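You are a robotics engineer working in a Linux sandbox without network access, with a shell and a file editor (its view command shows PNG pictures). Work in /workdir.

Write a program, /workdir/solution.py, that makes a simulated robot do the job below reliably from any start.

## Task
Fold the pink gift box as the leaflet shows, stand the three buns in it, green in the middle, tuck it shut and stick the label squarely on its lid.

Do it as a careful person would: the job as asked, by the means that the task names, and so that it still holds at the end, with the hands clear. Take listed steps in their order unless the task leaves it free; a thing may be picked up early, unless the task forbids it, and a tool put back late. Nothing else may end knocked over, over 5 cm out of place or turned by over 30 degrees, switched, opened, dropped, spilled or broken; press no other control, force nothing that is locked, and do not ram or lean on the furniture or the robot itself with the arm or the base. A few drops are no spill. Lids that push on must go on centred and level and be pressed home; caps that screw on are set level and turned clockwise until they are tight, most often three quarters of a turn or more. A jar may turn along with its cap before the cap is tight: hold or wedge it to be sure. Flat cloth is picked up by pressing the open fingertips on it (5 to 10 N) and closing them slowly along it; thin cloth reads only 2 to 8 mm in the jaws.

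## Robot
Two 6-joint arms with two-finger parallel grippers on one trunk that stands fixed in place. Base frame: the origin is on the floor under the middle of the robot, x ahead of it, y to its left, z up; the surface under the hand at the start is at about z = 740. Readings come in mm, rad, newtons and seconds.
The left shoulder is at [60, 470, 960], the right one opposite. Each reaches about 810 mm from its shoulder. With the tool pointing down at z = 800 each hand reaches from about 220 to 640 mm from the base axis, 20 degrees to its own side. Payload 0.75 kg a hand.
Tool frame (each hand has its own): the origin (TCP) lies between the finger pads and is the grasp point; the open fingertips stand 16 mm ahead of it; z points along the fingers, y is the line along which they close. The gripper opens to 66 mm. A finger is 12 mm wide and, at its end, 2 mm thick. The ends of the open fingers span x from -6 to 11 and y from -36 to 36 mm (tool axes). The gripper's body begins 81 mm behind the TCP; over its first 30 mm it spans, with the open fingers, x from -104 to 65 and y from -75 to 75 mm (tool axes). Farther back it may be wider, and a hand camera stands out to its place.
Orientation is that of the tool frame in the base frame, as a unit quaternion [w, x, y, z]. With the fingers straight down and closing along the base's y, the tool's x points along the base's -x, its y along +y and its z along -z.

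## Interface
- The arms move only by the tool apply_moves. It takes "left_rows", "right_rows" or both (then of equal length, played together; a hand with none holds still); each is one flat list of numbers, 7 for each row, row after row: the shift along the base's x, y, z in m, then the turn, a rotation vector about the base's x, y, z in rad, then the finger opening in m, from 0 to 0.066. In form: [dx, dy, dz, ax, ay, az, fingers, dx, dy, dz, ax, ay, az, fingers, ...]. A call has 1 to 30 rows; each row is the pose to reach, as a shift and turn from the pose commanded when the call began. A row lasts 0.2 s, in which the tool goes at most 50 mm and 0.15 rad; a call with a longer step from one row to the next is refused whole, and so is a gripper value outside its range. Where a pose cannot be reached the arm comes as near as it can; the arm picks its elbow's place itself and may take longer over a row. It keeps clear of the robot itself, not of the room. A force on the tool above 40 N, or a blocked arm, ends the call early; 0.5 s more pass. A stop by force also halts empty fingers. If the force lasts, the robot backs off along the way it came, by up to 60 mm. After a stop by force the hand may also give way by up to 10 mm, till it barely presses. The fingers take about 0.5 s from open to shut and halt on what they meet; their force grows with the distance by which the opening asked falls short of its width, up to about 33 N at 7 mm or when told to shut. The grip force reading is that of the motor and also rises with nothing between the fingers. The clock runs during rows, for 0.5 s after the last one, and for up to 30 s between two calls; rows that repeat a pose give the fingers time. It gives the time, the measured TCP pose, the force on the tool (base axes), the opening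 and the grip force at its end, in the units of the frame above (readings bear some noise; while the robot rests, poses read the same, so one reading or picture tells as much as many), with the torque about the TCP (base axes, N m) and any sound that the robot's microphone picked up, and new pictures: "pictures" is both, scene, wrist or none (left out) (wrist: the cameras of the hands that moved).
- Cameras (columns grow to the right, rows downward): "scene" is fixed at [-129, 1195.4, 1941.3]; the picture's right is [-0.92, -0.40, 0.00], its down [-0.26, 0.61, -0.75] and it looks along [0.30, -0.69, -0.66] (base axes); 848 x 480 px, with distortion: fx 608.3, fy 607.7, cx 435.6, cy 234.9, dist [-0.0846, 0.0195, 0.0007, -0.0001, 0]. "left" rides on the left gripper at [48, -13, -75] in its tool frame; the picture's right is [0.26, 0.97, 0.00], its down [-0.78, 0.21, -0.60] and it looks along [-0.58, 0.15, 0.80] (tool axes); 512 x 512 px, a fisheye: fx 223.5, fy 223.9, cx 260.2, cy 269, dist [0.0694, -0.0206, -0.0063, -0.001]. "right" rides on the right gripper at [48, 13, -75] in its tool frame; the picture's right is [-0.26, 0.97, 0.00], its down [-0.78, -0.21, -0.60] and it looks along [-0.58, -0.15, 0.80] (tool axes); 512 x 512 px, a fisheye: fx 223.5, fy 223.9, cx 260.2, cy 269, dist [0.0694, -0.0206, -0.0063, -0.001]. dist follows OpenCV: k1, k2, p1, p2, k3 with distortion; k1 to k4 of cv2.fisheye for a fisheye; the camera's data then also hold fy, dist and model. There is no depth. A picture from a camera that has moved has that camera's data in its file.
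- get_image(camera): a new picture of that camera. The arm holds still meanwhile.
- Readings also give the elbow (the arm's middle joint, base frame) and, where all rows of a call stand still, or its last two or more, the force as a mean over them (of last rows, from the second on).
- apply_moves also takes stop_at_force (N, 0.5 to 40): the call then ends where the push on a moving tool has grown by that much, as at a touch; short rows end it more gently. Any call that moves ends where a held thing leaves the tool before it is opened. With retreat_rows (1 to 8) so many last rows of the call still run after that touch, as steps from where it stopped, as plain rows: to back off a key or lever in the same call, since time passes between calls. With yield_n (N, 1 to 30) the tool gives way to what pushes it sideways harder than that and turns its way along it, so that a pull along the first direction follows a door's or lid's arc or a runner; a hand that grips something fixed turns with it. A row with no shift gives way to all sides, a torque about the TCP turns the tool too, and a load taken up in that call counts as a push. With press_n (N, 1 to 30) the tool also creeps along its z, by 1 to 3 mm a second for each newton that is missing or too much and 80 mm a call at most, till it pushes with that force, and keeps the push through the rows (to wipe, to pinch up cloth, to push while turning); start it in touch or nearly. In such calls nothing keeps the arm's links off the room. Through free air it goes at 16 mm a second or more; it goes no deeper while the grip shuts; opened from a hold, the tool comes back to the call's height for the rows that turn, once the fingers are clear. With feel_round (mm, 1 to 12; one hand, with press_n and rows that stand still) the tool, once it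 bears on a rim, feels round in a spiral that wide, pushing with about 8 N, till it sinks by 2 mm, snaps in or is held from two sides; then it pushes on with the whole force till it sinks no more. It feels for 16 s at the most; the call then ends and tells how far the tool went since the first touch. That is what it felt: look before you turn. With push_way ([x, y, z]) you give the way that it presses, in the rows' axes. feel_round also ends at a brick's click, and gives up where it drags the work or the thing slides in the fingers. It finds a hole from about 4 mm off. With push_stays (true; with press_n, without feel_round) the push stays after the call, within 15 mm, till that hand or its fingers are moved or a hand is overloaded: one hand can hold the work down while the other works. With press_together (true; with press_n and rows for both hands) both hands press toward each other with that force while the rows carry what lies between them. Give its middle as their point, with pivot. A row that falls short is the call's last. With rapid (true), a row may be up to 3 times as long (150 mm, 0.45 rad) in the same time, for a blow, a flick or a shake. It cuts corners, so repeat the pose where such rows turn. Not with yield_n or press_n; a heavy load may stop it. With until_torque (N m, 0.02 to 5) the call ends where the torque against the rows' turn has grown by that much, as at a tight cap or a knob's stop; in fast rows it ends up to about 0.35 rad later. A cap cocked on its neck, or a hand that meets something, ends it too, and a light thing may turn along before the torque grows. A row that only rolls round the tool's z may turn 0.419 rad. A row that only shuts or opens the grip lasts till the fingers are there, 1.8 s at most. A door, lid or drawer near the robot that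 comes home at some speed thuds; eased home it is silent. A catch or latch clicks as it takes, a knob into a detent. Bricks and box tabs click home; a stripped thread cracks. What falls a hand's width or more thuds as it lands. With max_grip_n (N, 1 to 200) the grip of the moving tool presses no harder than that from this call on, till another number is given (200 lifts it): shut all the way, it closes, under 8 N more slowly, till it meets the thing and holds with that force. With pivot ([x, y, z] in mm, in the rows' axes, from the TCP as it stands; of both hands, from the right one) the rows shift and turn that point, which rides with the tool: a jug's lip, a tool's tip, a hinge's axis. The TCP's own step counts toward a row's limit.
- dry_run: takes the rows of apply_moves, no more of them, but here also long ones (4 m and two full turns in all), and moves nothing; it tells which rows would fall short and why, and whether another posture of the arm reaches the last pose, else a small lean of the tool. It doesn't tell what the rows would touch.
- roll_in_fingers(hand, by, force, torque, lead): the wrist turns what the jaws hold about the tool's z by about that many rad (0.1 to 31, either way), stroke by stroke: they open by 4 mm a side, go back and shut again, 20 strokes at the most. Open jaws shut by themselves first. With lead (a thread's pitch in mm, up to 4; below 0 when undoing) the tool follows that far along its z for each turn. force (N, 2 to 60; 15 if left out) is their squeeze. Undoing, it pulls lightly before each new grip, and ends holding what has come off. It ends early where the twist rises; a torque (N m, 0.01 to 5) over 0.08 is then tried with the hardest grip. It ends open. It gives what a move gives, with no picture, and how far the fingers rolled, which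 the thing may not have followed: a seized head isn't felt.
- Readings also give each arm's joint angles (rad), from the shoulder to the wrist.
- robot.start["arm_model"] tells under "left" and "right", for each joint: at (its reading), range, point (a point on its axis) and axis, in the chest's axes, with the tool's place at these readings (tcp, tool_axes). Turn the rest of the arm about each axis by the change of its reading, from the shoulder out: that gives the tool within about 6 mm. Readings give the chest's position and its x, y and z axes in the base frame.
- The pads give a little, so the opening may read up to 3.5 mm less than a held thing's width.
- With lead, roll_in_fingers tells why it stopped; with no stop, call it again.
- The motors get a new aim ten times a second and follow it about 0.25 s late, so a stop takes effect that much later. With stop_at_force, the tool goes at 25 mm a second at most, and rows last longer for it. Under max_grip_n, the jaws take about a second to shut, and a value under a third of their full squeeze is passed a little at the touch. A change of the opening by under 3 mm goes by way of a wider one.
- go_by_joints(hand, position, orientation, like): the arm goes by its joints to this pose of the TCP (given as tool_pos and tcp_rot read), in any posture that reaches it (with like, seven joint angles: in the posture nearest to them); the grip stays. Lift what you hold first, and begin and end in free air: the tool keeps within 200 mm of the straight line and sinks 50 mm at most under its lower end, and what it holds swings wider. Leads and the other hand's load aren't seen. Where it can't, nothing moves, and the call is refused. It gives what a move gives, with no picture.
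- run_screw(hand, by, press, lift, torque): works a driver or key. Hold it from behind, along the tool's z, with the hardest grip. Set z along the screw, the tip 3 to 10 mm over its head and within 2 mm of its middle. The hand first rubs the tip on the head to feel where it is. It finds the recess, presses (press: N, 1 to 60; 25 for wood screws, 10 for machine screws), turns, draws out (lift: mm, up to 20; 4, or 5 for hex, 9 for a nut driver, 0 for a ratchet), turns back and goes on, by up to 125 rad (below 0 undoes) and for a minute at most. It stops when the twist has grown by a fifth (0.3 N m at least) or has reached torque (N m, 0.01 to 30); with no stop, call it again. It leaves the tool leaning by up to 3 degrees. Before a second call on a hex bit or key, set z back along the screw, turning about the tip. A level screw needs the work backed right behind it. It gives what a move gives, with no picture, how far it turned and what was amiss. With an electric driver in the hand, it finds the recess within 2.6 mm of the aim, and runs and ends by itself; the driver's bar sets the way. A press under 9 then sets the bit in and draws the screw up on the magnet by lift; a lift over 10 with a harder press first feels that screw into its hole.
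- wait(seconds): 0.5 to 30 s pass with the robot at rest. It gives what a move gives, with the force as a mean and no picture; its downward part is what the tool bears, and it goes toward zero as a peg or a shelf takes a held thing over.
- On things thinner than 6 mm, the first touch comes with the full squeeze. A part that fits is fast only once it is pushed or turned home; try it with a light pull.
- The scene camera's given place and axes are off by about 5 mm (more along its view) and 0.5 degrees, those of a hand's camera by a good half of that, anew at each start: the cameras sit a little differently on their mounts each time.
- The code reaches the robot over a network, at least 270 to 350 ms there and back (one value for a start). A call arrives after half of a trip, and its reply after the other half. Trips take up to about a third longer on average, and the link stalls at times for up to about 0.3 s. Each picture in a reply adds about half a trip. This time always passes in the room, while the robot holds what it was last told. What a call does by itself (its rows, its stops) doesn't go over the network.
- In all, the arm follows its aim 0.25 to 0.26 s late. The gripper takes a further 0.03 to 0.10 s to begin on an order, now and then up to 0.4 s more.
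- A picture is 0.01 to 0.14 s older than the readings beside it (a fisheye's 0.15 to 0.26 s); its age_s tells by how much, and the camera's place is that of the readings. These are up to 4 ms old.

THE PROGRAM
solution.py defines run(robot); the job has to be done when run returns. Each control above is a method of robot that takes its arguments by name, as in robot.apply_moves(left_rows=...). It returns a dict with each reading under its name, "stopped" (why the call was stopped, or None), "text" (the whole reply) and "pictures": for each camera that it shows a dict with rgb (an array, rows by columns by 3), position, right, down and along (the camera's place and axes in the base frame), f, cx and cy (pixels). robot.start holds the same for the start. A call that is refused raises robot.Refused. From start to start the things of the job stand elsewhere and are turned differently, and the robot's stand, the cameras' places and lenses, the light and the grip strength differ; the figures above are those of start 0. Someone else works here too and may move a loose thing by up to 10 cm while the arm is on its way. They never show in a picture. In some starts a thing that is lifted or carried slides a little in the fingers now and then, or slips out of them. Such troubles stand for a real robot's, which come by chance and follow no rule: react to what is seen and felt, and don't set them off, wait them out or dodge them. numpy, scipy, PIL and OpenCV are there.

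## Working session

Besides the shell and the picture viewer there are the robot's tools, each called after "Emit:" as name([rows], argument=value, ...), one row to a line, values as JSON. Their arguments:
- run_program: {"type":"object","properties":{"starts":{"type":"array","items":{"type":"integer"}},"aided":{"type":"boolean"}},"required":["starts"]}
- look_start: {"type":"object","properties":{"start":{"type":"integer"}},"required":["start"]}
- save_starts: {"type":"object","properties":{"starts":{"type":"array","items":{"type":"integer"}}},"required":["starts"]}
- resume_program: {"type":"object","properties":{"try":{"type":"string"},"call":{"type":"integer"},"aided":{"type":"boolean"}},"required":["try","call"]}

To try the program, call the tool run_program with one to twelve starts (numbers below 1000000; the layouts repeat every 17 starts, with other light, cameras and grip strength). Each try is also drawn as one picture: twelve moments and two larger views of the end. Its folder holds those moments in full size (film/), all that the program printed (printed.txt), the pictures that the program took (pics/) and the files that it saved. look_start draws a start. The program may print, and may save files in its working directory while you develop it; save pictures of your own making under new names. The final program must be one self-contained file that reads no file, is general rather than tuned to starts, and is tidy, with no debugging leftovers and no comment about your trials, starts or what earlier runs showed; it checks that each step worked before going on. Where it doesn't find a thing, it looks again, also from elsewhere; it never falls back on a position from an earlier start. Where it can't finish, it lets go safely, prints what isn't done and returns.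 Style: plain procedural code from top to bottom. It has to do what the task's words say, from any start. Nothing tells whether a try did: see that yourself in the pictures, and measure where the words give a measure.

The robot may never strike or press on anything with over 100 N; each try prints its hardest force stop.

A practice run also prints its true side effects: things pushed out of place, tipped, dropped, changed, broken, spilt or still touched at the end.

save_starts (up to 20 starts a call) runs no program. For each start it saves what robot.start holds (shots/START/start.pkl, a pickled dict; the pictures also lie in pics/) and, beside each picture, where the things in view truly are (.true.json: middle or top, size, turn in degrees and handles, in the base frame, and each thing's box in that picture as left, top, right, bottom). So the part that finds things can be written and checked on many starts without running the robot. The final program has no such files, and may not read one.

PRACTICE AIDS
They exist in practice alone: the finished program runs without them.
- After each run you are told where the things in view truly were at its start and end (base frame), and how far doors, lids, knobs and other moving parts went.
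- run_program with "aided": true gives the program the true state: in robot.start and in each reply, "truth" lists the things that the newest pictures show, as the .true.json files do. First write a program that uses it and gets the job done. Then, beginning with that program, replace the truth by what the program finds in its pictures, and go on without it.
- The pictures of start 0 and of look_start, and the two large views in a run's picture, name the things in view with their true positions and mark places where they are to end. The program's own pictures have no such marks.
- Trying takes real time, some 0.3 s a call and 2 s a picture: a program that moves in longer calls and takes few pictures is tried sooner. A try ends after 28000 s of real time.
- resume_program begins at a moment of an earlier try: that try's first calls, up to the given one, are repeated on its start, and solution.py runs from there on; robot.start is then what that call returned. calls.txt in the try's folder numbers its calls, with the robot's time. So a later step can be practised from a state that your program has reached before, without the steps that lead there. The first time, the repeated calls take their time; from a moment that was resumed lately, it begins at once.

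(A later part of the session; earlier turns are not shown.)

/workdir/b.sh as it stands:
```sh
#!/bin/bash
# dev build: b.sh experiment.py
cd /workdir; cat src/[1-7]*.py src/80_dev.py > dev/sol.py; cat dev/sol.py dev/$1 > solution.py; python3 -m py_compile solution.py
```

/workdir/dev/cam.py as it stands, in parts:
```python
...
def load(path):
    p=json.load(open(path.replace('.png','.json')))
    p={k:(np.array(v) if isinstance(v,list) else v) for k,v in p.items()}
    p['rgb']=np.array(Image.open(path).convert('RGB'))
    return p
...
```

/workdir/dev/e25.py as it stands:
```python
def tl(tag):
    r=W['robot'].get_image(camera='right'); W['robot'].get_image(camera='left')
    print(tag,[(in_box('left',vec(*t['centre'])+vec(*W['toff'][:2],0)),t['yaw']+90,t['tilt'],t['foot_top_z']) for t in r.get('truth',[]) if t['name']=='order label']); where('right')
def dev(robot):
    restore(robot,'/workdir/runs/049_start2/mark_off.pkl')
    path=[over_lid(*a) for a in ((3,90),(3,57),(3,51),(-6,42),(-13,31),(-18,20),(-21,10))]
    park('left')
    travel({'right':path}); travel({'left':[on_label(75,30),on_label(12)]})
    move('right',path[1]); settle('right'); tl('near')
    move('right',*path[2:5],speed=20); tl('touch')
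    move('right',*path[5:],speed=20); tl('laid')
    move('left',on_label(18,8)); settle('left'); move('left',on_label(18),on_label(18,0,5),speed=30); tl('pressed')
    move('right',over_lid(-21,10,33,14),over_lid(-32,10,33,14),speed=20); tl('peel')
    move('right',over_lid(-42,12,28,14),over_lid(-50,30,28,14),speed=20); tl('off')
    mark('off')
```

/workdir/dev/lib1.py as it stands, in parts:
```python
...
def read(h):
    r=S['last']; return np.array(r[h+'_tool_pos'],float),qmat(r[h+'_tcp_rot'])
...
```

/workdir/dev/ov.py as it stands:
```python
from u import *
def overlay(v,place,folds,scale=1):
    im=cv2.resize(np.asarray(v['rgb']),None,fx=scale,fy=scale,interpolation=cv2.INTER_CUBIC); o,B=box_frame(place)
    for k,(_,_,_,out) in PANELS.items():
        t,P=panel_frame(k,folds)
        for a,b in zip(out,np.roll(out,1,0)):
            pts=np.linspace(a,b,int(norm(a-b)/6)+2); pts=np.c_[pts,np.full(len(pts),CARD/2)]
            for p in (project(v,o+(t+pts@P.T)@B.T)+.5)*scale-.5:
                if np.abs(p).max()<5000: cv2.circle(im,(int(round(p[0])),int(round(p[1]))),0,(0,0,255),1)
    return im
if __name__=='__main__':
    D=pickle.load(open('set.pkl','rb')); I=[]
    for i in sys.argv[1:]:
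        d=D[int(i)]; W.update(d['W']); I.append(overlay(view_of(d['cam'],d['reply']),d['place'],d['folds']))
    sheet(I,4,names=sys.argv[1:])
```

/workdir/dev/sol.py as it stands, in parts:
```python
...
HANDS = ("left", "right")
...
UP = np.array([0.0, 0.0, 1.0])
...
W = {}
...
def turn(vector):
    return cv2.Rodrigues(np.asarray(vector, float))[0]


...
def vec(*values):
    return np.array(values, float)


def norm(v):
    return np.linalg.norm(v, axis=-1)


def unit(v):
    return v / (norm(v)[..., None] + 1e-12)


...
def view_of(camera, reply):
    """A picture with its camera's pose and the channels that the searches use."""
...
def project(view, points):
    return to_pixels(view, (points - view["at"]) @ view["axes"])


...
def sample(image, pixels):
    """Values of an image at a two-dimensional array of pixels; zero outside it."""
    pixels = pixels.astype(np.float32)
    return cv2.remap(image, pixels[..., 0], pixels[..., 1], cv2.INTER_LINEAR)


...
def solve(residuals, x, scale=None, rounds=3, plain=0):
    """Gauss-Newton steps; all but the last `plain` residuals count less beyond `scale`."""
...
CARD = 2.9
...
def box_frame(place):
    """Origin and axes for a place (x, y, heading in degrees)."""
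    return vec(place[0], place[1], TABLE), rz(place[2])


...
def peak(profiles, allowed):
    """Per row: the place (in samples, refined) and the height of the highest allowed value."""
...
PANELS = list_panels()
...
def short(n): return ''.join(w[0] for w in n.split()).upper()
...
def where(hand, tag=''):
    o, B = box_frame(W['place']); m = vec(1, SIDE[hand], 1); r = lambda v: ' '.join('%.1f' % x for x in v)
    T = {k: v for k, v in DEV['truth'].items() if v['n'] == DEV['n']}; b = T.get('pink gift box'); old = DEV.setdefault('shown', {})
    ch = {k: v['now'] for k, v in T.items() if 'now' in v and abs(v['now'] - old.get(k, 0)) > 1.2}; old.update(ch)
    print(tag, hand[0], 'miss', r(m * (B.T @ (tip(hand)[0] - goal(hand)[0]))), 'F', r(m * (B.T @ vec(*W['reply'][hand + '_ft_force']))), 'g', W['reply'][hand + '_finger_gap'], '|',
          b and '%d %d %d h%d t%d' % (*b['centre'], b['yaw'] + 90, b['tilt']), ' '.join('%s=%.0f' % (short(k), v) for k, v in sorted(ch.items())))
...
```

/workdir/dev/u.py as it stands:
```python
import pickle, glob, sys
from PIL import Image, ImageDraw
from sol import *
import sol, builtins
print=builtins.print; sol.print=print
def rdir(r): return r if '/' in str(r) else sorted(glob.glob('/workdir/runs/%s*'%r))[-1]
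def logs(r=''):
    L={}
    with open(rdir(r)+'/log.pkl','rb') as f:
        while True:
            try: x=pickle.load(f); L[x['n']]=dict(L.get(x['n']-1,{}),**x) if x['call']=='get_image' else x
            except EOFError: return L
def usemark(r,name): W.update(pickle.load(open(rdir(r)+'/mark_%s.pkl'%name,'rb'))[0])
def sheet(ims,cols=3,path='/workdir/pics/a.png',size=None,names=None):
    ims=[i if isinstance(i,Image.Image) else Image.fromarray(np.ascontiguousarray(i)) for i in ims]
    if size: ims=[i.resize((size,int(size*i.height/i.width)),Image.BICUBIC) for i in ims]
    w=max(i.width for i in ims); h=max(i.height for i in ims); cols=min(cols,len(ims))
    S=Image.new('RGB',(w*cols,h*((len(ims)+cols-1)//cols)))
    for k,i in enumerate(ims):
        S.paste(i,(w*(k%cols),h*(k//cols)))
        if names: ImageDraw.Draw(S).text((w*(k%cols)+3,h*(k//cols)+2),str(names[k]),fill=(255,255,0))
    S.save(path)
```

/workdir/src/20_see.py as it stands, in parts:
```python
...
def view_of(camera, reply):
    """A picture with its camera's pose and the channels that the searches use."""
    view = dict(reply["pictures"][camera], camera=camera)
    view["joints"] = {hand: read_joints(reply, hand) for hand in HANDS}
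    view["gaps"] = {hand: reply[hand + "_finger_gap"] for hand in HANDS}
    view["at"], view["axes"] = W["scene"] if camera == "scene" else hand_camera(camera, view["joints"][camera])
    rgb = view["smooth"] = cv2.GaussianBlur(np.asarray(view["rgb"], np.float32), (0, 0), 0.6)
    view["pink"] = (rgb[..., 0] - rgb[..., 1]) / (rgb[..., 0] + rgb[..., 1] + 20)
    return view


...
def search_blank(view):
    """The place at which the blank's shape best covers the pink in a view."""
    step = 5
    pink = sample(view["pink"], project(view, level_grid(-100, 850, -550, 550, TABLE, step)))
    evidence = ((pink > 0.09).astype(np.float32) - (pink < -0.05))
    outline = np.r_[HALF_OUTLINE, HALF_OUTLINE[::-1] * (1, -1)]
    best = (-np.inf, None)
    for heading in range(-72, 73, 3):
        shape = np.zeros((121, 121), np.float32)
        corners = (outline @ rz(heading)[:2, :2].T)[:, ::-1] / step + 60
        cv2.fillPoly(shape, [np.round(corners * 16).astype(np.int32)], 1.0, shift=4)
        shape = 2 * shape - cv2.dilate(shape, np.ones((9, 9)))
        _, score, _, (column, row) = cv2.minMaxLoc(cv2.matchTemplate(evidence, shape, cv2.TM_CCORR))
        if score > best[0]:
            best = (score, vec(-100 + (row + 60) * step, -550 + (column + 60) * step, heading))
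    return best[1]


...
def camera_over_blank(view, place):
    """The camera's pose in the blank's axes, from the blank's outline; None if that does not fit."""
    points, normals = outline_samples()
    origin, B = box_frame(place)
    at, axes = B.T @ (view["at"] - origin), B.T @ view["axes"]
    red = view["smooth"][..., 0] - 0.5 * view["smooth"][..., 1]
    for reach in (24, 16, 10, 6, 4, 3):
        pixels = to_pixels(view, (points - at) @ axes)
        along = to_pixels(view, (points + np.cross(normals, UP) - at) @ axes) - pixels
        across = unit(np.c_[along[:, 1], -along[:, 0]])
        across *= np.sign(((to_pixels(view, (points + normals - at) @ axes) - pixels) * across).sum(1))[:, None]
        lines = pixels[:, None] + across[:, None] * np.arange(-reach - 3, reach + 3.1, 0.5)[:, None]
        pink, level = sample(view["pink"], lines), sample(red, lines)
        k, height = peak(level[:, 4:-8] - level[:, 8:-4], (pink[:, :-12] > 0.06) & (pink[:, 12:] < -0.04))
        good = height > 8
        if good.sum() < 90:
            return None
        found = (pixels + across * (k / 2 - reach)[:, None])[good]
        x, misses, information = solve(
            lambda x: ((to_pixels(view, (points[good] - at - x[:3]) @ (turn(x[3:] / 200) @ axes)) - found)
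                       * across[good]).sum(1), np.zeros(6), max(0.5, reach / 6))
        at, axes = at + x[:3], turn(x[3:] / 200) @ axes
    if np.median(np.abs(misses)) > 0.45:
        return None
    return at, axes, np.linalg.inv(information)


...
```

View /workdir/pics/a.png

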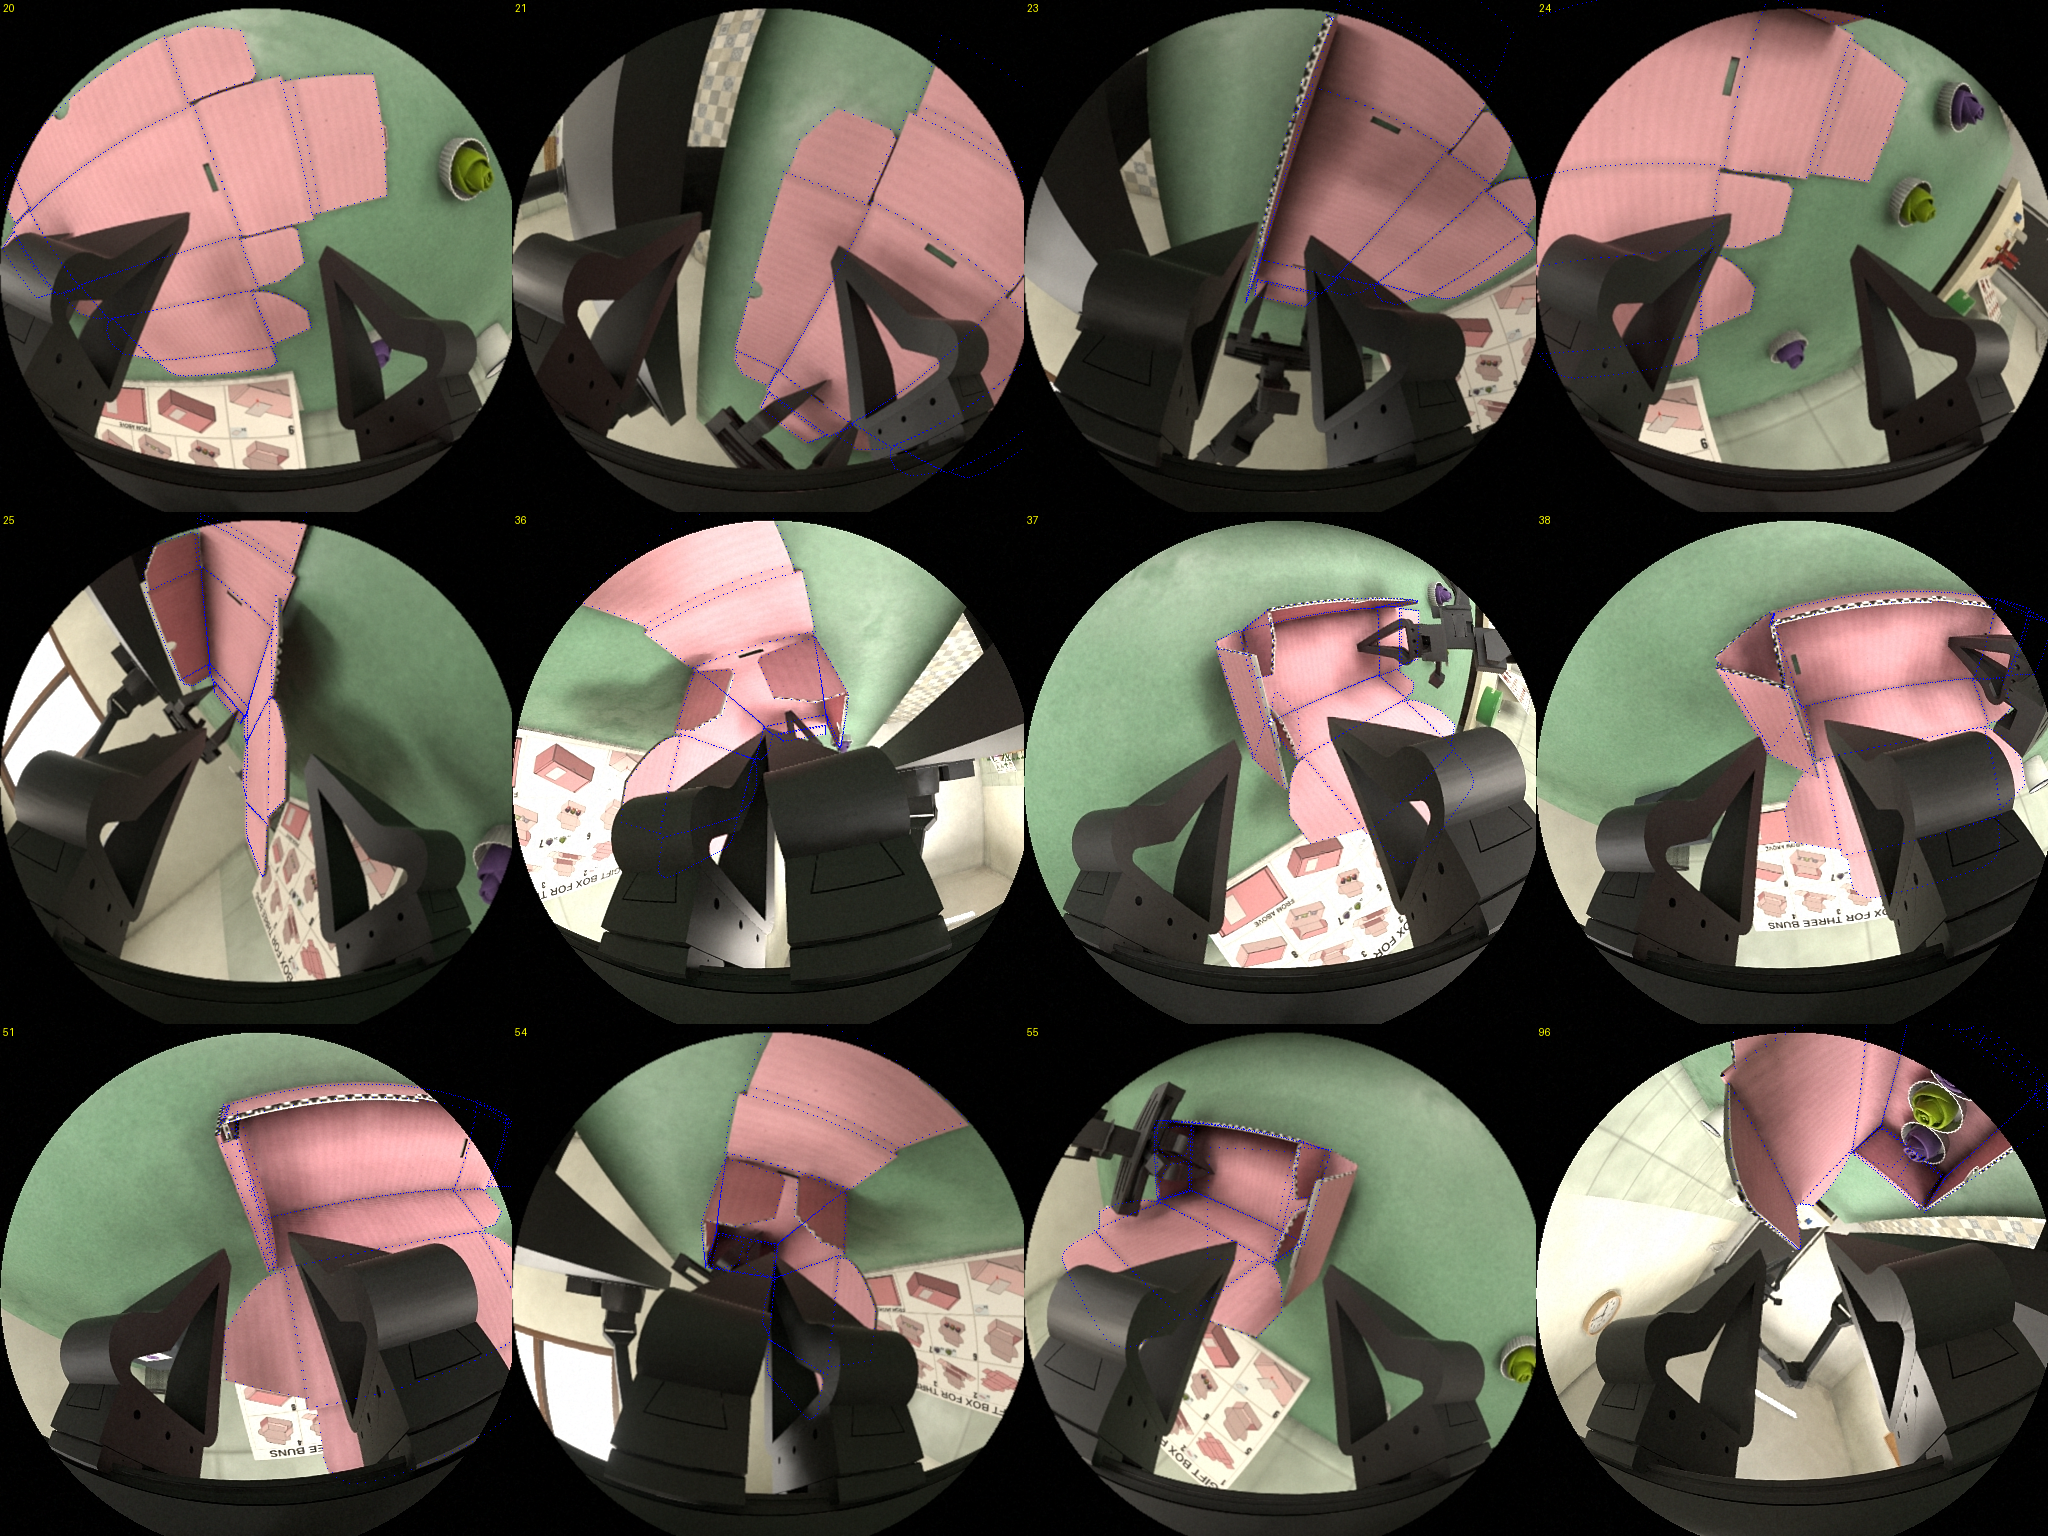

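```bash
cd /workdir && cat > src/35_fit.py <<'E'


# ---------------------------------------------------------------- seeing the box at any stage of folding
# A state is the box's place (x, y, heading) followed by the angles of all hinges.

NAMES = list(PANELS)
PARENT = [0] + [NAMES.index(PANELS[name][0]) for name in NAMES[1:]]
HINGE_POINT = np.array([PANELS[name][1] for name in NAMES])
HINGE_AXIS = np.array([UP] + [np.cross(PANELS[name][2], UP) for name in NAMES[1:]])


def map_panels():
    """Which panels each hinge carries, and which square millimetres of the blank each panel covers."""
    carries, covers = np.eye(len(NAMES), dtype=bool), np.zeros((len(NAMES), 540, 540), np.uint8)
    for k, name in enumerate(NAMES):
        carries[:, k] |= carries[:, PARENT[k]]
        cv2.fillPoly(covers[k], [np.round((PANELS[name][3][:, ::-1] + 270) * 16).astype(np.int32)], 1, shift=4)
    return carries, covers > 0


def list_edges():
    """Points round each panel, the way out from them, their panels, and which of them lie on a cut."""
    points, outs, owners = [], [], []
    for k, name in enumerate(NAMES):
        outline = PANELS[name][3]
        sense = np.sign(cv2.contourArea(outline.astype(np.float32), True))
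        for a, b in zip(outline, np.roll(outline, -1, 0)):
            count, way = max(int(norm(b - a) / 5), 1), unit(b - a)
            for t in (np.arange(count) + 0.5) / count:
                points.append((*(a + (b - a) * t), 0))
                outs.append((sense * way[1], -sense * way[0], 0))
                owners.append(k)
    points, outs, owners = np.array(points), np.array(outs), np.array(owners)
    x, y = np.round(points + outs + 270).astype(int).T[:2]
    joined = np.eye(len(NAMES), dtype=bool)[PARENT] & ~np.eye(len(NAMES), dtype=bool)
    return points, outs, owners, ~(COVERS[:, x, y] & (joined | joined.T)[:, owners]).any(0)


CARRIES, COVERS = map_panels()
EDGE_POINT, EDGE_OUT, EDGE_PANEL, EDGE_CUT = list_edges()
EDGE_ALONG = np.cross(EDGE_OUT, UP)
EDGE_ENDS = np.flatnonzero(np.diff(EDGE_PANEL)) + 1


def panel_poses(state):
    """Shifts and turns that take each panel from the flat blank into the base frame."""
    shifts, turns = ([part] for part in box_frame(state[:3]))
    for k in range(1, len(NAMES)):
        turns.append(turns[PARENT[k]] @ turn(HINGE_AXIS[k] * np.radians(state[k + 2])))
        shifts.append(shifts[PARENT[k]] + (turns[PARENT[k]] - turns[k]) @ HINGE_POINT[k])
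    return np.array(shifts), np.array(turns)


def face_points(view, shifts, turns):
    """The edge points on the side of the card that the camera sees; the camera in each panel's axes."""
    eyes = np.einsum("kij,ki->kj", turns, view["at"] - shifts)
    face = CARD * (eyes[:, 2:] > CARD / 2) * UP
    return shifts[EDGE_PANEL] + np.einsum("nij,nj->ni", turns[EDGE_PANEL], EDGE_POINT + face[EDGE_PANEL]), eyes - face


def seen_edges(view, state):
    """The edge points that should show in a view."""
    shifts, turns = panel_poses(state)
    points, eyes = face_points(view, shifts, turns)
    along, out = (np.einsum("nij,nj->ni", turns[EDGE_PANEL], way) for way in (EDGE_ALONG, EDGE_OUT))
    far, ray = norm(points - view["at"]), unit(points - view["at"])
    aside = unit(np.cross(ray, along))
    aside *= np.sign((aside * out).sum(1))[:, None]
    beside = unit(ray + aside * (1 / far + 0.004)[:, None]) @ turns
    depth = -eyes[:, 2:] / (beside[..., 2] + 1e-9)
    cell = np.clip(eyes[:, None, :2] + depth[..., None] * beside[..., :2] + 270.5, 0, 539).astype(int)
    panels = np.arange(len(NAMES))[:, None]
    hit = COVERS[panels, cell[..., 0], cell[..., 1]] & (depth > 0) & (panels != EDGE_PANEL)
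    behind = np.where(hit, depth, np.inf).min(0) - far
    pixels = project(view, points)
    k = np.flatnonzero((behind > np.where(EDGE_CUT, 1, 9)) & (sample(view["clear"], pixels[None])[0] > 0.9))
    run = project(view, points[k] + along[k]) - pixels[k]
    across = unit(np.c_[run[:, 1], -run[:, 0]])
    gain = ((project(view, points[k] + aside[k]) - pixels[k]) * across).sum(1)
    levers = np.cross(np.einsum("kij,kj->ki", turns, HINGE_AXIS)[:, None],
                      points[k] - (shifts + np.einsum("kij,kj->ki", turns, HINGE_POINT))[:, None])
    slopes = np.c_[aside[k, :2], np.radians((levers * aside[k]).sum(2) * CARRIES[:, EDGE_PANEL[k]]).T]
    return dict(pixels=pixels[k], across=across * np.sign(gain)[:, None], slopes=slopes * np.abs(gain)[:, None],
                length=np.minimum(5 * norm(run), 9), outline=np.isinf(behind[k]))


def add_card_channels(view):
    """Evidence of pink card per pixel, where the robot does not hide it, and colours to find edges in."""
    red, green, blue = cv2.split(view["smooth"])
    bright = np.maximum(red, green)
    level = np.percentile(bright, 85)
    pink = np.clip((view["pink"] - 0.075) / 0.04, -1, 1)
    view["card"] = pink * np.clip(np.where(pink > 0, 12 * (red - green) / level - 0.6, 5 * bright / level - 1.7), 0, 1)
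    view["card"][view["pink"] < -0.09] = -1
    view["card"][(blue > red) & (pink > 0)] = 0
    hidden = cv2.morphologyEx((np.abs(view["card"]) < 0.3).astype(np.uint8), cv2.MORPH_OPEN, np.ones((7, 7)))
    view["clear"] = 1 - cv2.dilate(hidden, np.ones((3, 3))).astype(np.float32)
    view["coarse"] = cv2.resize(view["card"], None, fx=0.5, fy=0.5, interpolation=cv2.INTER_AREA)
    view["tones"] = cv2.merge([(red - green) * 1.5 / level, (red + green) * 0.4 / level]).astype(np.float32)
    return view


def find_edges(view, edges, reach):
    """How far out from where they should be the card's edges show (pixels), and how clearly."""
    steps = np.arange(-reach - 3, reach + 3.1, 0.5)
    lines = edges["pixels"][:, None] + edges["across"][:, None] * steps[:, None]
    if not len(lines):
        return np.zeros(0), np.zeros(0)
    card, tones = sample(view["card"], lines), sample(view["tones"], lines)
    change = norm(tones[:, 4:-8] - tones[:, 8:-4])
    allowed = (card[:, 1:-11] > 0.3) & ~(edges["outline"][:, None] & (card[:, 12:] > 0.3))
    allowed &= sample(view["clear"], lines)[:, 12:] > 0.5
    k, height = peak(change / (1 + 0.7 * (steps[6:-6] / reach) ** 2), allowed)
    return k / 2 - reach, height


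def cover_score(view, state):
    """How many more pixels of card than of other things the box covers in a state."""
    pixels = np.round(project(view, face_points(view, *panel_poses(state))[0]) * 8 - 4).astype(np.int32)
    mask = np.zeros(view["coarse"].shape, np.uint8)
    for loop in np.split(pixels, EDGE_ENDS):
        cv2.fillPoly(mask, [loop], 1, shift=4)
    return 4 * cv2.mean(view["coarse"], mask)[0] * cv2.countNonZero(mask)


def state_score(views, state, reach=3):
    score = 0
    for view in views:
        edges = seen_edges(view, state)
        height = find_edges(view, edges, reach)[1]
        score += np.clip(height / 0.05 - 1, -0.7, 1) @ edges["length"] + 0.15 * cover_score(view, state)
    return score


def refine_state(views, state, spread, reaches):
    """Draw a state onto the edges in the views. Also: its uncertainty, and the share of edges that fit."""
    prior = state
    for reach in reaches:
        edges = [seen_edges(view, state) for view in views]
        off, height = np.hstack([find_edges(view, seen, reach) for view, seen in zip(views, edges)])
        slopes, length = (np.concatenate([seen[key] for seen in edges]) for key in ("slopes", "length"))
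        step = np.zeros(len(state))
        for scale in (reach, reach / 2, reach / 3, reach / 4):
            weight = (height > 0.05) * length / 60 / (1 + ((off - slopes @ step) / scale) ** 2) ** 2 * 3 / reach
            information = slopes.T @ (slopes * weight[:, None]) + np.diag(spread ** -2.0)
            step = np.linalg.solve(information, slopes.T @ (weight * off) + (prior - state) / spread ** 2)
        state = state + step
    fits = (height > 0.05) & (np.abs(off - slopes @ step) < 2)
    return state, np.sqrt(np.diag(np.linalg.inv(information))), length[fits].sum() / (length.sum() + 60)


def scan_hinge(views, state, name, low, high):
    tries = np.tile(state, (int((high - low) / 3) + 1, 1))
    tries[:, NAMES.index(name) + 2] = np.linspace(low, high, len(tries))
    return max([state, *tries], key=lambda x: state_score(views, x, 4))


def scan_place(views, state, far, turned, step):
    shifts, turns = np.arange(-far, far + 1, step), np.arange(-turned, turned + 1, step / 2)
    tries = [state + np.r_[x, y, heading, np.zeros(len(state) - 3)] for x in shifts for y in shifts for heading in turns]
    return max(tries, key=lambda x: sum(cover_score(view, x) for view in views))


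def fit_box(views, state, doubts):
    """The state that explains the views best. `doubts` gives hinges that may be anywhere in a range."""
    spread = vec(20, 20, 10, *[15 if name in doubts else 1.5 if "top" in name else 3 for name in NAMES[1:]])
    fits = []
    for start in (state, refine_state(views, state, spread, (20, 14, 9, 6))[0]):
        for _ in range(min(len(doubts), 2)):
            for name, (low, high) in doubts.items():
                start = scan_hinge(views, start, name, low, high)
            start = refine_state(views, start, spread, (7, 5))[0]
        fits.append(refine_state(views, np.where(spread > 5, start, state), spread, (9, 6, 4, 3, 3)))
    return max(fits, key=lambda fit: state_score(views, fit[0]))
E
cat > dev/tv.py <<'E'
"""test box fit on the logged set"""
from u import *
from ov import overlay
import time
D=pickle.load(open('set.pkl','rb')); rng=np.random.default_rng(0)
ids=[int(a) for a in sys.argv[1:]] or range(len(D)); I=[]
def draw(v,x):
    im=overlay(v,x[:3],dict(zip(NAMES[1:],x[3:]))); e=seen_edges(v,x); off,h=find_edges(v,e,3)
    for p,a,o,hh in zip(e['pixels'],e['across'],off,h):
        cv2.circle(im,tuple(np.int32(np.round(p))),1,(0,255,255) if hh>.05 and abs(o)<2 else (255,255,0),-1)
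    return im
for i in ids:
    d=D[i]; W.update(d['W']); v=add_card_channels(view_of(d['cam'],d['reply']))
    x0=np.r_[d['place'],[d['folds'].get(k,0) for k in NAMES[1:]]]; rng=np.random.default_rng(i)
    st=x0+rng.normal(size=len(x0))*np.r_[4,4,2,np.where(x0[3:]>3,2.5,0)]
    t=time.time(); x,sg,q=fit_box([v],st,{})
    print(i,d['run'][:3],d['n'],d['cam'][0],'q%.2f'%q,(x-x0)[:3],sg[:3],' '.join('%s%+.0f'%(short(k),e) for k,e,s in zip(NAMES[1:],(x-x0)[3:],sg[3:]) if abs(e)>2.5 and s<2 and 'top' not in k and k in d['fresh']),'%.1fs'%(time.time()-t) if len(ids)<20 else '')
    if len(ids)<20: I+= [draw(v,x)]+([np.uint8(np.dstack([v['card']*127+128,v['card']*127+128,v['clear']*255]))] if len(ids)<5 else [])
if I: sheet(I,4)
E
./b.sh e25.py; cd dev; time python3 tv.py $(seq 18 3 104)
```

```text
18 028 13 l q0.86 [ 0.1 -0.1 -0.4] [1.  0.5 0.3]  
21 028 27 l q0.84 [ 0.9 -1.  -0.4] [0.7 0.7 0.3]  
24 028 50 l q0.92 [-0.3  0.2 -0.4] [1.1 0.8 0.4]  
27 028 72 r q0.86 [ 2.  -1.5 -0.8] [1.3 1.1 0.4]  
30 028 93 r q0.85 [ 0.4  0.3 -0.2] [0.8 0.8 0.3]  
33 029 27 l q0.85 [-0.1 -1.2 -0.1] [0.6 0.7 0.3]  
36 031 89 r q0.70 [ 2.  -1.5 -0.5] [1.3 1.1 0.6] RBE+3 
39 032 98 r q0.81 [-0.1 -0.1 -0.3] [0.8 0.8 0.4]  
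42 033 105 r q0.82 [-1.7 -1.3 -0.3] [0.8 0.6 0.4] RFE+3 
45 034 115 r q0.86 [ 0.4  0.1 -0. ] [0.5 0.6 0.2]  
48 035 122 l q0.74 [-0.9  1.7 -0.8] [1.  1.9 0.3]  
51 037 136 r q0.76 [-0.  -0.7 -0. ] [0.4 0.6 0.3]  
54 037 156 l q0.76 [-2.6  2.  -1.5] [1.2 1.2 0.5] FW+3 
57 037 171 l q0.82 [ 1.  -0.5 -0.1] [0.5 0.4 0.3]  
60 038 176 l q0.73 [ 0.9  0.1 -0.1] [0.5 0.8 0.3] FW-7 LFE+3 
63 039 179 l q0.75 [ 0.3  0.2 -0.3] [0.5 0.5 0.4] LIW-3 
66 040 187 l q0.64 [1.2 2.5 0.6] [8.2 2.9 4.6]  
69 041 186 l q0.80 [ 1.1  0.1 -0.4] [0.4 0.5 0.3]  
72 041 223 l q0.80 [-1.  -0.9 -0.3] [0.3 0.8 0.2] FW-3 
75 042 252 l q0.73 [-0.6 -1.3 -0.8] [1.3 0.9 0.5]  
78 042 260 l q0.72 [-0.6 -0.2 -0.2] [0.9 1.  0.4]  
81 043 254 l q0.88 [ 1.5 -1.2 -0.4] [0.6 0.6 0.3]  
84 044 249 r q0.81 [-1.5  2.3 -0.4] [1.7 2.5 0.5]  
87 045 272 r q0.76 [-3.1 -0.8 -0.3] [1.3 0.6 0.3] FW+3 
90 046 203 l q0.60 [8.3 2.8 0.4] [0.5 0.8 0.3] FW-3 
93 046 239 l q0.85 [ 0.2 -0.1  0.1] [0.4 1.1 0.2]  
96 046 257 r q0.79 [3.7 4.  0.1] [1.7 3.1 0.6] FW-4 
99 046 279 r q0.55 [-6.6 -8.5 -0.4] [2.7 3.  0.3] BW-4 
102 047 279 r q0.84 [-1.3  0.7 -0.3] [1.4 0.9 0.3]  
real	0m2.604s
user	0m2.640s
sys	0m0.143s
```

```bash
cd /workdir/dev; python3 tv.py 90 60 54 36
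```

```text
90 046 203 l q0.60 [8.3 2.8 0.4] [0.5 0.8 0.3] FW-3 0.1s
60 038 176 l q0.73 [ 0.9  0.1 -0.1] [0.5 0.8 0.3] FW-7 LFE+3 0.1s
54 037 156 l q0.76 [-2.6  2.  -1.5] [1.2 1.2 0.5] FW+3 0.1s
36 031 89 r q0.70 [ 2.  -1.5 -0.5] [1.3 1.1 0.6] RBE+3 0.1s
```

View /workdir/pics/a.png

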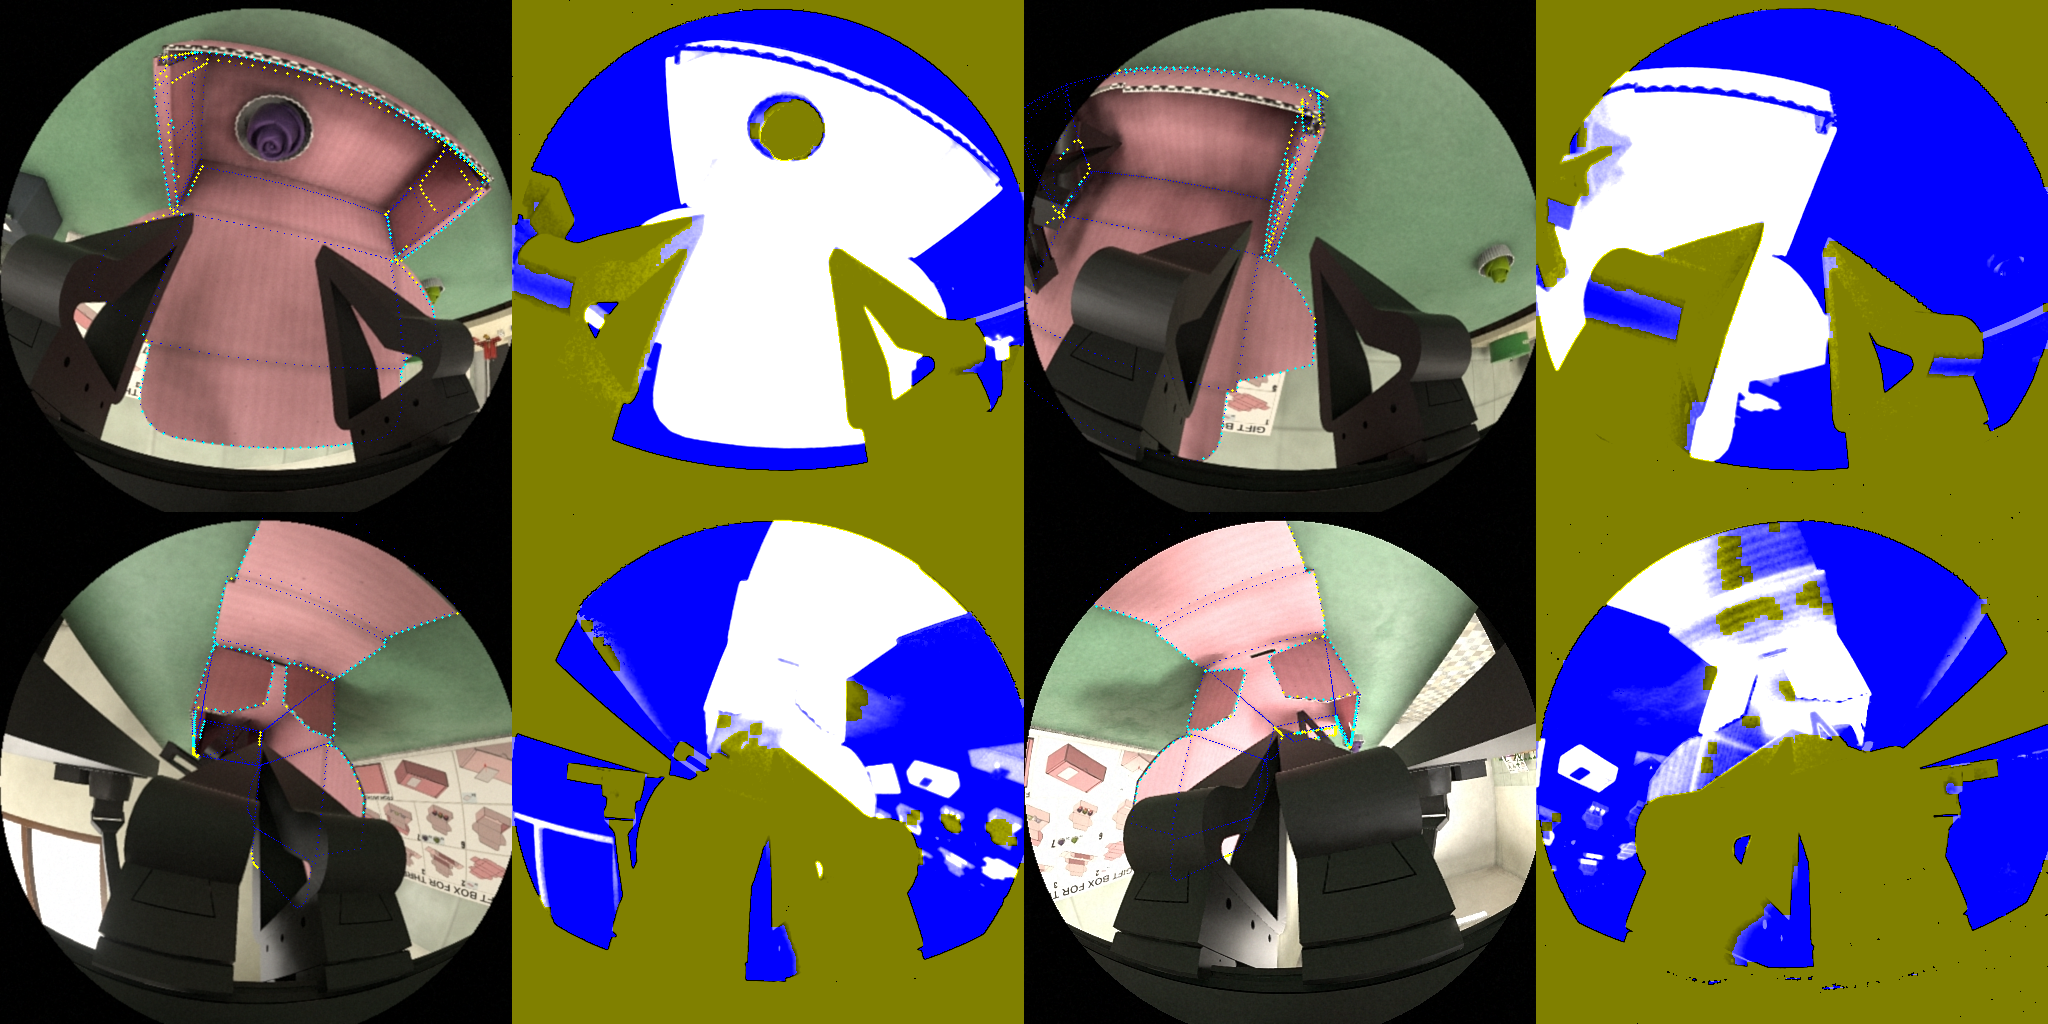

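```bash
cd /workdir/dev; python3 - <<'E'
from u import *
I=[]
for s in (0,1,4,5,7,9,11,13,15,16):
    for c in ('left','right'):
        rgb=cv2.GaussianBlur(np.asarray(Image.open(f'../shots/{s}/pics/000_{c}.png').convert('RGB'),np.float32),(0,0),.6)
        r,g,b=cv2.split(rgb); m=(0.65*r+0.35*b-g)/(r+g+20); p=(r-g)/(r+g+20)
        pk=(p>.09)&(r>120); gr=(p<-.1); wh=(np.abs(p)<.06)&(g>170)
        print(s,c[0],'pink',np.median(rgb[pk],0),np.percentile(m[pk]*100,[20,50,95]),'green',np.median(rgb[gr],0),np.percentile(m[gr]*100,[50,95]),'white',np.percentile(m[wh]*100,[5,50,90]) if wh.any() else '')
E
```

```text
0 l pink [203.3 148.9 147.4] [ 9.3  9.6 10.2] green [109.8 140.4 107.1] [-11.5 -10.6] white [-3.4 -1.1 -0.3]
0 r pink [185.3 134.3 127.9] [ 9.   9.3 10.2] green [ 98.1 125.5  91.7] [-11.9 -11.2] white [-1.2 -0.7 -0.2]
1 l pink [252.7 190.1 190.2] [ 7.   8.4 10. ] green [128.6 162.3 126.1] [-11.  -10.3] white [-3.5 -2.5 -0.4]
1 r pink [254.2 191.7 189.1] [ 6.8  8.3 10.8] green [134.9 169.1 129.3] [-11.  -10.5] white [-3.4 -1.2  1.1]
4 l pink [183.1 133.2 138.2] [10.1 10.5 11.2] green [ 91.5 116.6  93.9] [-10.6  -9.7] white [-0.4  0.3  0.8]
4 r pink [191.  141.9 149.1] [ 9.7  9.9 10.9] green [ 93.6 122.1  99.4] [-11.1  -9.8] white [-2.7 -0.1  0.4]
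5 l pink [169.3 121.1 118.5] [ 9.5  9.8 10.5] green [76.4 97.8 73.3] [-11.5 -10.8] white [-0.5  0.1  0.4]
5 r pink [187.1 136.  137.9] [ 9.8 10.1 10.9] green [ 89.9 115.   89.8] [-11.1 -10.3] white [-0.3  0.1  0.6]
7 l pink [201.4 146.4 147.3] [ 9.7 10.  10.6] green [113.1 143.2 111.1] [-11.1 -10.4] white [-3.2 -1.   0.1]
7 r pink [218.4 159.1 159.8] [ 9.3  9.8 10.6] green [103.8 133.3 104.6] [-11.1 -10.4] white [-3.3 -1.2  0. ]
9 l pink [191.2 134.6 131.8] [10.  10.5 11.2] green [ 95.8 120.2  90.3] [-11.1 -10.8] white [-0.4 -0.1  0.7]
9 r pink [193.7 139.9 140.5] [ 9.6 10.  11.1] green [ 99.3 126.5  97.8] [-11.2 -10.5] white [-0.6  0.1  0.6]
11 l pink [187.2 133.2 133.3] [10.1 10.5 11.2] green [ 92.9 117.4  90. ] [-10.9 -10.4] white [-0.3  0.5  0.9]
11 r pink [182.9 134.  139.1] [ 9.6  9.9 10.9] green [ 82.3 106.3  85. ] [-10.9  -9.9] white [-2.6 -0.   0.4]
13 l pink [171.7 130.8 140.6] [ 9.1  9.4 10. ] green [ 89.9 120.6 100.9] [-11.6  -9.3] white [-1.5 -0.8 -0.4]
13 r pink [187.1 129.9 128.2] [11.1 11.4 12.2] green [ 95.  118.8  89.8] [-10.9 -10.7] white [1.  1.5 1.8]
15 l pink [193.1 139.2 137.3] [ 9.7  9.9 10.5] green [ 90.3 114.6  86.9] [-11.3 -10.7] white [-0.9 -0.3  0.3]
15 r pink [199.  148.2 149.4] [ 9.   9.3 10.2] green [ 96.9 126.5  98.5] [-11.8 -10.5] white [-1.4 -0.7 -0.2]
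16 l pink [202.5 145.2 141. ] [ 9.5  9.8 10.4] green [104. 131.  97.] [-11.4 -11. ] white [-3.1 -0.4  0.1]
16 r pink [209.6 149.3 141.5] [ 9.8 10.2 11.1] green [107.5 134.5  98.9] [-11.5 -11.1] white [-2.6 -0.5  0.4]
```

```bash
cd /workdir && python3 - <<'E'
p='src/20_see.py'; s=open(p).read()
s=s.replace('''view["pink"] = (rgb[..., 0] - rgb[..., 1]) / (rgb[..., 0] + rgb[..., 1] + 20)''','''view["pink"] = rgb @ np.float32([0.65, -1, 0.35]) / (rgb[..., 0] + rgb[..., 1] + 20)''')
s=s.replace('(pink > 0.09)','(pink > 0.05)').replace('(pink[:, :-12] > 0.06)','(pink[:, :-12] > 0.035)')
open(p,'w').write(s)
p='src/35_fit.py'; s=open(p).read()
a=s.index('def add_card_channels'); b=s.index('def cover_score')
s=s[:a]+'''def add_card_channels(view):
    """Evidence of pink card per pixel, where the robot does not hide it, and colours to find edges in."""
    red, green, blue = cv2.split(view["smooth"])
    level = np.percentile(np.maximum(red, green), 85)
    pink, bright = np.clip((view["pink"] - 0.035) / 0.015, -1, 1), np.maximum(red, green) / level
    card = pink * np.clip(np.where(pink > 0, np.maximum(12 * (red - green) / level - 0.7, 5 * bright - 3), 5 * bright - 2.5), 0, 1)
    card[view["pink"] < -0.07] = -1
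    card[blue > 1.15 * red + 10] = 0
    hidden = cv2.morphologyEx(((np.abs(card) < 0.3) & (green < 0.42 * level)).astype(np.uint8), cv2.MORPH_OPEN, np.ones((7, 7)))
    view.update(card=card.astype(np.float32), clear=1 - cv2.dilate(hidden, np.ones((3, 3))).astype(np.float32),
                coarse=cv2.resize(card, None, fx=0.5, fy=0.5, interpolation=cv2.INTER_AREA),
                tones=cv2.merge([(red - green) * 1.5 / level, (red + green) * 0.4 / level]).astype(np.float32))
    return view


def find_edges(view, edges, reach):
    """How far out from where they should be the card's edges show (pixels), and how clearly."""
    steps = np.arange(-reach - 3, reach + 9.1, 0.5)
    lines = edges["pixels"][:, None] + edges["across"][:, None] * steps[:, None]
    if not len(lines):
        return np.zeros(0), np.zeros(0)
    card, tones, pink, clear = (sample(view[key], lines) for key in ("card", "tones", "pink", "clear"))

    def beyond(profiles, pixels):
        return profiles[:, int(2 * pixels) + 6:][:, :4 * reach + 1]

    allowed = (beyond(card, -2.5) > 0.3) & (beyond(clear, 3) > 0.5)
    allowed &= np.where(edges["outline"][:, None], np.maximum(beyond(card, 3), beyond(card, 9)) < 0.3, beyond(pink, 3) > -0.07)
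    allowed &= (edges["band"] < 3.5)[:, None] | (beyond(pink, 2) > -0.07)
    change = norm(beyond(tones, -1) - beyond(tones, 1))
    k, height = peak(change / (1 + 0.7 * (beyond(steps[None], 0) / reach) ** 2), allowed)
    return k / 2 - reach, height


'''+s[b:]
s=s.replace('''    k = np.flatnonzero((behind > np.where(EDGE_CUT, 1, 9)) & (sample(view["clear"], pixels[None])[0] > 0.9))
''','''    k = np.flatnonzero((behind > np.where(EDGE_CUT, 4, 9)) & (sample(view["clear"], pixels[None])[0] > 0.9))
    facing = np.abs((ray * turns[EDGE_PANEL, :, 2]).sum(1))[k]
''')
s=s.replace('''length=np.minimum(5 * norm(run), 9), outline=np.isinf(behind[k]))''','''length=np.minimum(5 * norm(run), 9) * np.clip(facing / 0.15, 0.4, 1), outline=np.isinf(behind[k]),
                band=-CARD * np.abs(gain) * (EDGE_CUT * (out * ray).sum(1))[k])''')
a=s.index('def scan_place')
s=s[:a]+'''def climb_place(views, state, step):
    """Shift and turn the box for as long as it then covers the card in the views better."""
    moves = np.vstack([np.zeros(len(state)), np.eye(len(state))[:3], -np.eye(len(state))[:3]])
    moves[:, 2] /= 2
    while step > 1.5:
        best = np.argmax([sum(cover_score(view, x) for view in views) for x in state + step * moves])
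        state, step = state + step * moves[best], step if best else step / 2
    return state


def fit_box(views, state, doubts):
    """The state that explains the views best. `doubts` gives hinges that may be anywhere in a range."""
    spread = vec(20, 20, 10, *[15 if name in doubts else 0.3 if name in W["fixed"] else 3 for name in NAMES[1:]])
    fits = []
    for start in (state, climb_place(views, state, 8), refine_state(views, state, spread, (20, 14, 9, 6))[0]):
        for _ in range(min(len(doubts), 2)):
            for name, (low, high) in doubts.items():
                start = scan_hinge(views, start, name, low, high)
            start = refine_state(views, start, spread, (7, 5))[0]
        fits.append(refine_state(views, np.where(spread > 5, start, state), spread, (9, 6, 4, 3, 3)))
    return max(fits, key=lambda fit: state_score(views, fit[0]))
'''
open(p,'w').write(s)
p='dev/tv.py'; s=open(p).read()
s=s.replace("    st=x0+rng.normal(size=len(x0))*np.r_[4,4,2,np.where(x0[3:]>3,2.5,0)]\n","""    W['fixed']={k for k in NAMES for h in HANDS if k.startswith(h) and 'lid' not in k and d['folds'].get(h+' wall top',0)>85}
    st=x0+rng.normal(size=len(x0))*np.r_[4,4,2,np.where((x0[3:]>3)&[k not in W['fixed'] for k in NAMES[1:]],2.5,0)]
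""")
open(p,'w').write(s)
E
./b.sh e25.py; cd dev; time python3 tv.py $(seq 18 2 104) 57 63 93 | awk '{print}' 
```

```text
18 028 13 l q0.84 [ 0.2 -0.1 -0.4] [1.  0.5 0.3]  
20 028 21 l q0.84 [ 0.   0.2 -0.2] [0.8 0.5 0.2]  
22 028 41 l q0.77 [ 1.1 -0.7 -0.2] [1.6 1.6 0.4]  
24 028 50 l q0.75 [-0.   0.1 -0.3] [1.7 0.9 0.5]  
26 028 68 l q0.75 [ 0.4  2.3 -0.4] [1.1 2.  0.4]  
28 028 79 r q0.82 [ 2.2 -2.4 -0.5] [1.4 1.9 0.4]  
30 028 93 r q0.85 [ 0.4  0.2 -0.2] [0.9 0.8 0.3]  
32 029 21 l q0.84 [ 1.1  0.1 -0.2] [0.8 0.5 0.2]  
34 029 40 l q0.74 [ 0.6 -1.7  0.3] [1.7 2.2 0.5]  
36 031 89 r q0.75 [ 1.8 -1.4 -0.4] [1.4 1.1 0.6]  
38 031 100 r q0.79 [-0.2  1.2 -0.3] [0.6 0.7 0.3]  
40 032 101 l q0.74 [-1.3 -0.3 -0.8] [3.  1.5 0.9]  
42 033 105 r q0.81 [-2.  -1.2 -0.3] [0.9 0.7 0.5] RFE+3 
44 034 114 l q0.80 [ 0.   1.7 -0.3] [1.  1.9 0.3]  
46 035 114 r q0.57 [ 0.3 -0.1 -0.4] [0.4 0.5 0.4]  
48 035 122 l q0.76 [-0.8  1.5 -0.7] [1.3 2.  0.4]  
50 036 132 r q0.81 [-0.2 -1.  -0.1] [0.6 0.5 0.3]  
52 037 140 l q0.80 [ 0.7 -0.4  0. ] [2.5 1.1 0.8]  
54 037 156 l q0.75 [-2.3  0.9 -1.4] [1.6 1.6 0.6]  
56 037 167 l q0.82 [ 0.8 -0.2 -0. ] [0.5 0.5 0.3] LFE+5 
58 037 173 r q0.64 [ 2.4 -0.9 -0.3] [2.  2.4 0.5]  
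60 038 176 l q0.70 [ 1.   0.6 -0.1] [0.5 0.8 0.4] LFE+4 
62 039 175 l q0.72 [ 0.8 -0.  -0. ] [0.5 0.5 0.3]  
64 039 181 r q0.63 [-0.5 10.2  0.3] [2.6 6.4 0.5]  
66 040 187 l q0.70 [0.5 1.9 0.7] [4.1 2.3 2.5]  
68 040 207 l q0.00 [7.5 3.4 1.4] [20. 20. 10.]  
70 041 200 l q0.80 [0.1 0.5 0.2] [0.5 0.4 0.3]  
72 041 223 l q0.80 [-1.  -0.8 -0.3] [0.3 0.4 0.2] FW-3 
74 042 246 r q0.78 [0.  0.9 0.3] [1.1 0.7 0.6]  
76 042 257 l q0.84 [1.  0.1 0.5] [0.9 0.8 0.5] BW+3 
78 042 260 l q0.71 [-0.4 -0.2 -0.2] [1.  0.9 0.5]  
80 043 248 r q0.83 [ 1.6  3.7 -0. ] [2.2 2.2 0.5]  
82 043 259 l q0.81 [ 2.  -0.6  0.6] [1.8 0.8 1.1]  
84 044 249 r q0.82 [-1.6  2.1 -0.4] [1.9 2.5 0.6]  
86 044 260 l q0.87 [ 0.  -0.6  0.2] [1.3 0.8 0.8]  
88 045 274 r q0.76 [-2.6 -1.2 -0.4] [1.6 0.6 0.3] FW+3 
90 046 203 l q0.83 [ 0.   0.5 -0.1] [0.5 0.4 0.2]  
92 046 225 l q0.81 [-1.2 -0.9  0. ] [0.4 0.5 0.2] FW-4 
94 046 245 l q0.77 [ 0.   0.2 -0.1] [0.5 0.4 0.4]  
96 046 257 r q0.80 [ 4.   2.6 -0.1] [1.8 2.3 0.6]  
98 046 268 l q0.84 [ 0.4 -0.8  0.2] [1.1 1.8 0.6]  
100 046 281 r q0.64 [-1.7  3.  -0.4] [3.2 4.7 0.3]  
102 047 279 r q0.89 [-0.8 -1.  -0.3] [1.5 0.6 0.4]  
104 049 290 r q0.00 [ 2.2  2.2 -1.2] [20. 20. 10.]  
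57 037 171 l q0.82 [ 0.7  0.4 -0.5] [0.5 0.6 0.4]  
63 039 179 l q0.73 [ 0.3  0.4 -0.4] [0.5 0.4 0.4]  
93 046 239 l q0.80 [ 0.2 -0.3  0.2] [0.5 0.5 0.3]  
real	0m6.995s
user	0m7.066s
sys	0m0.128s
```

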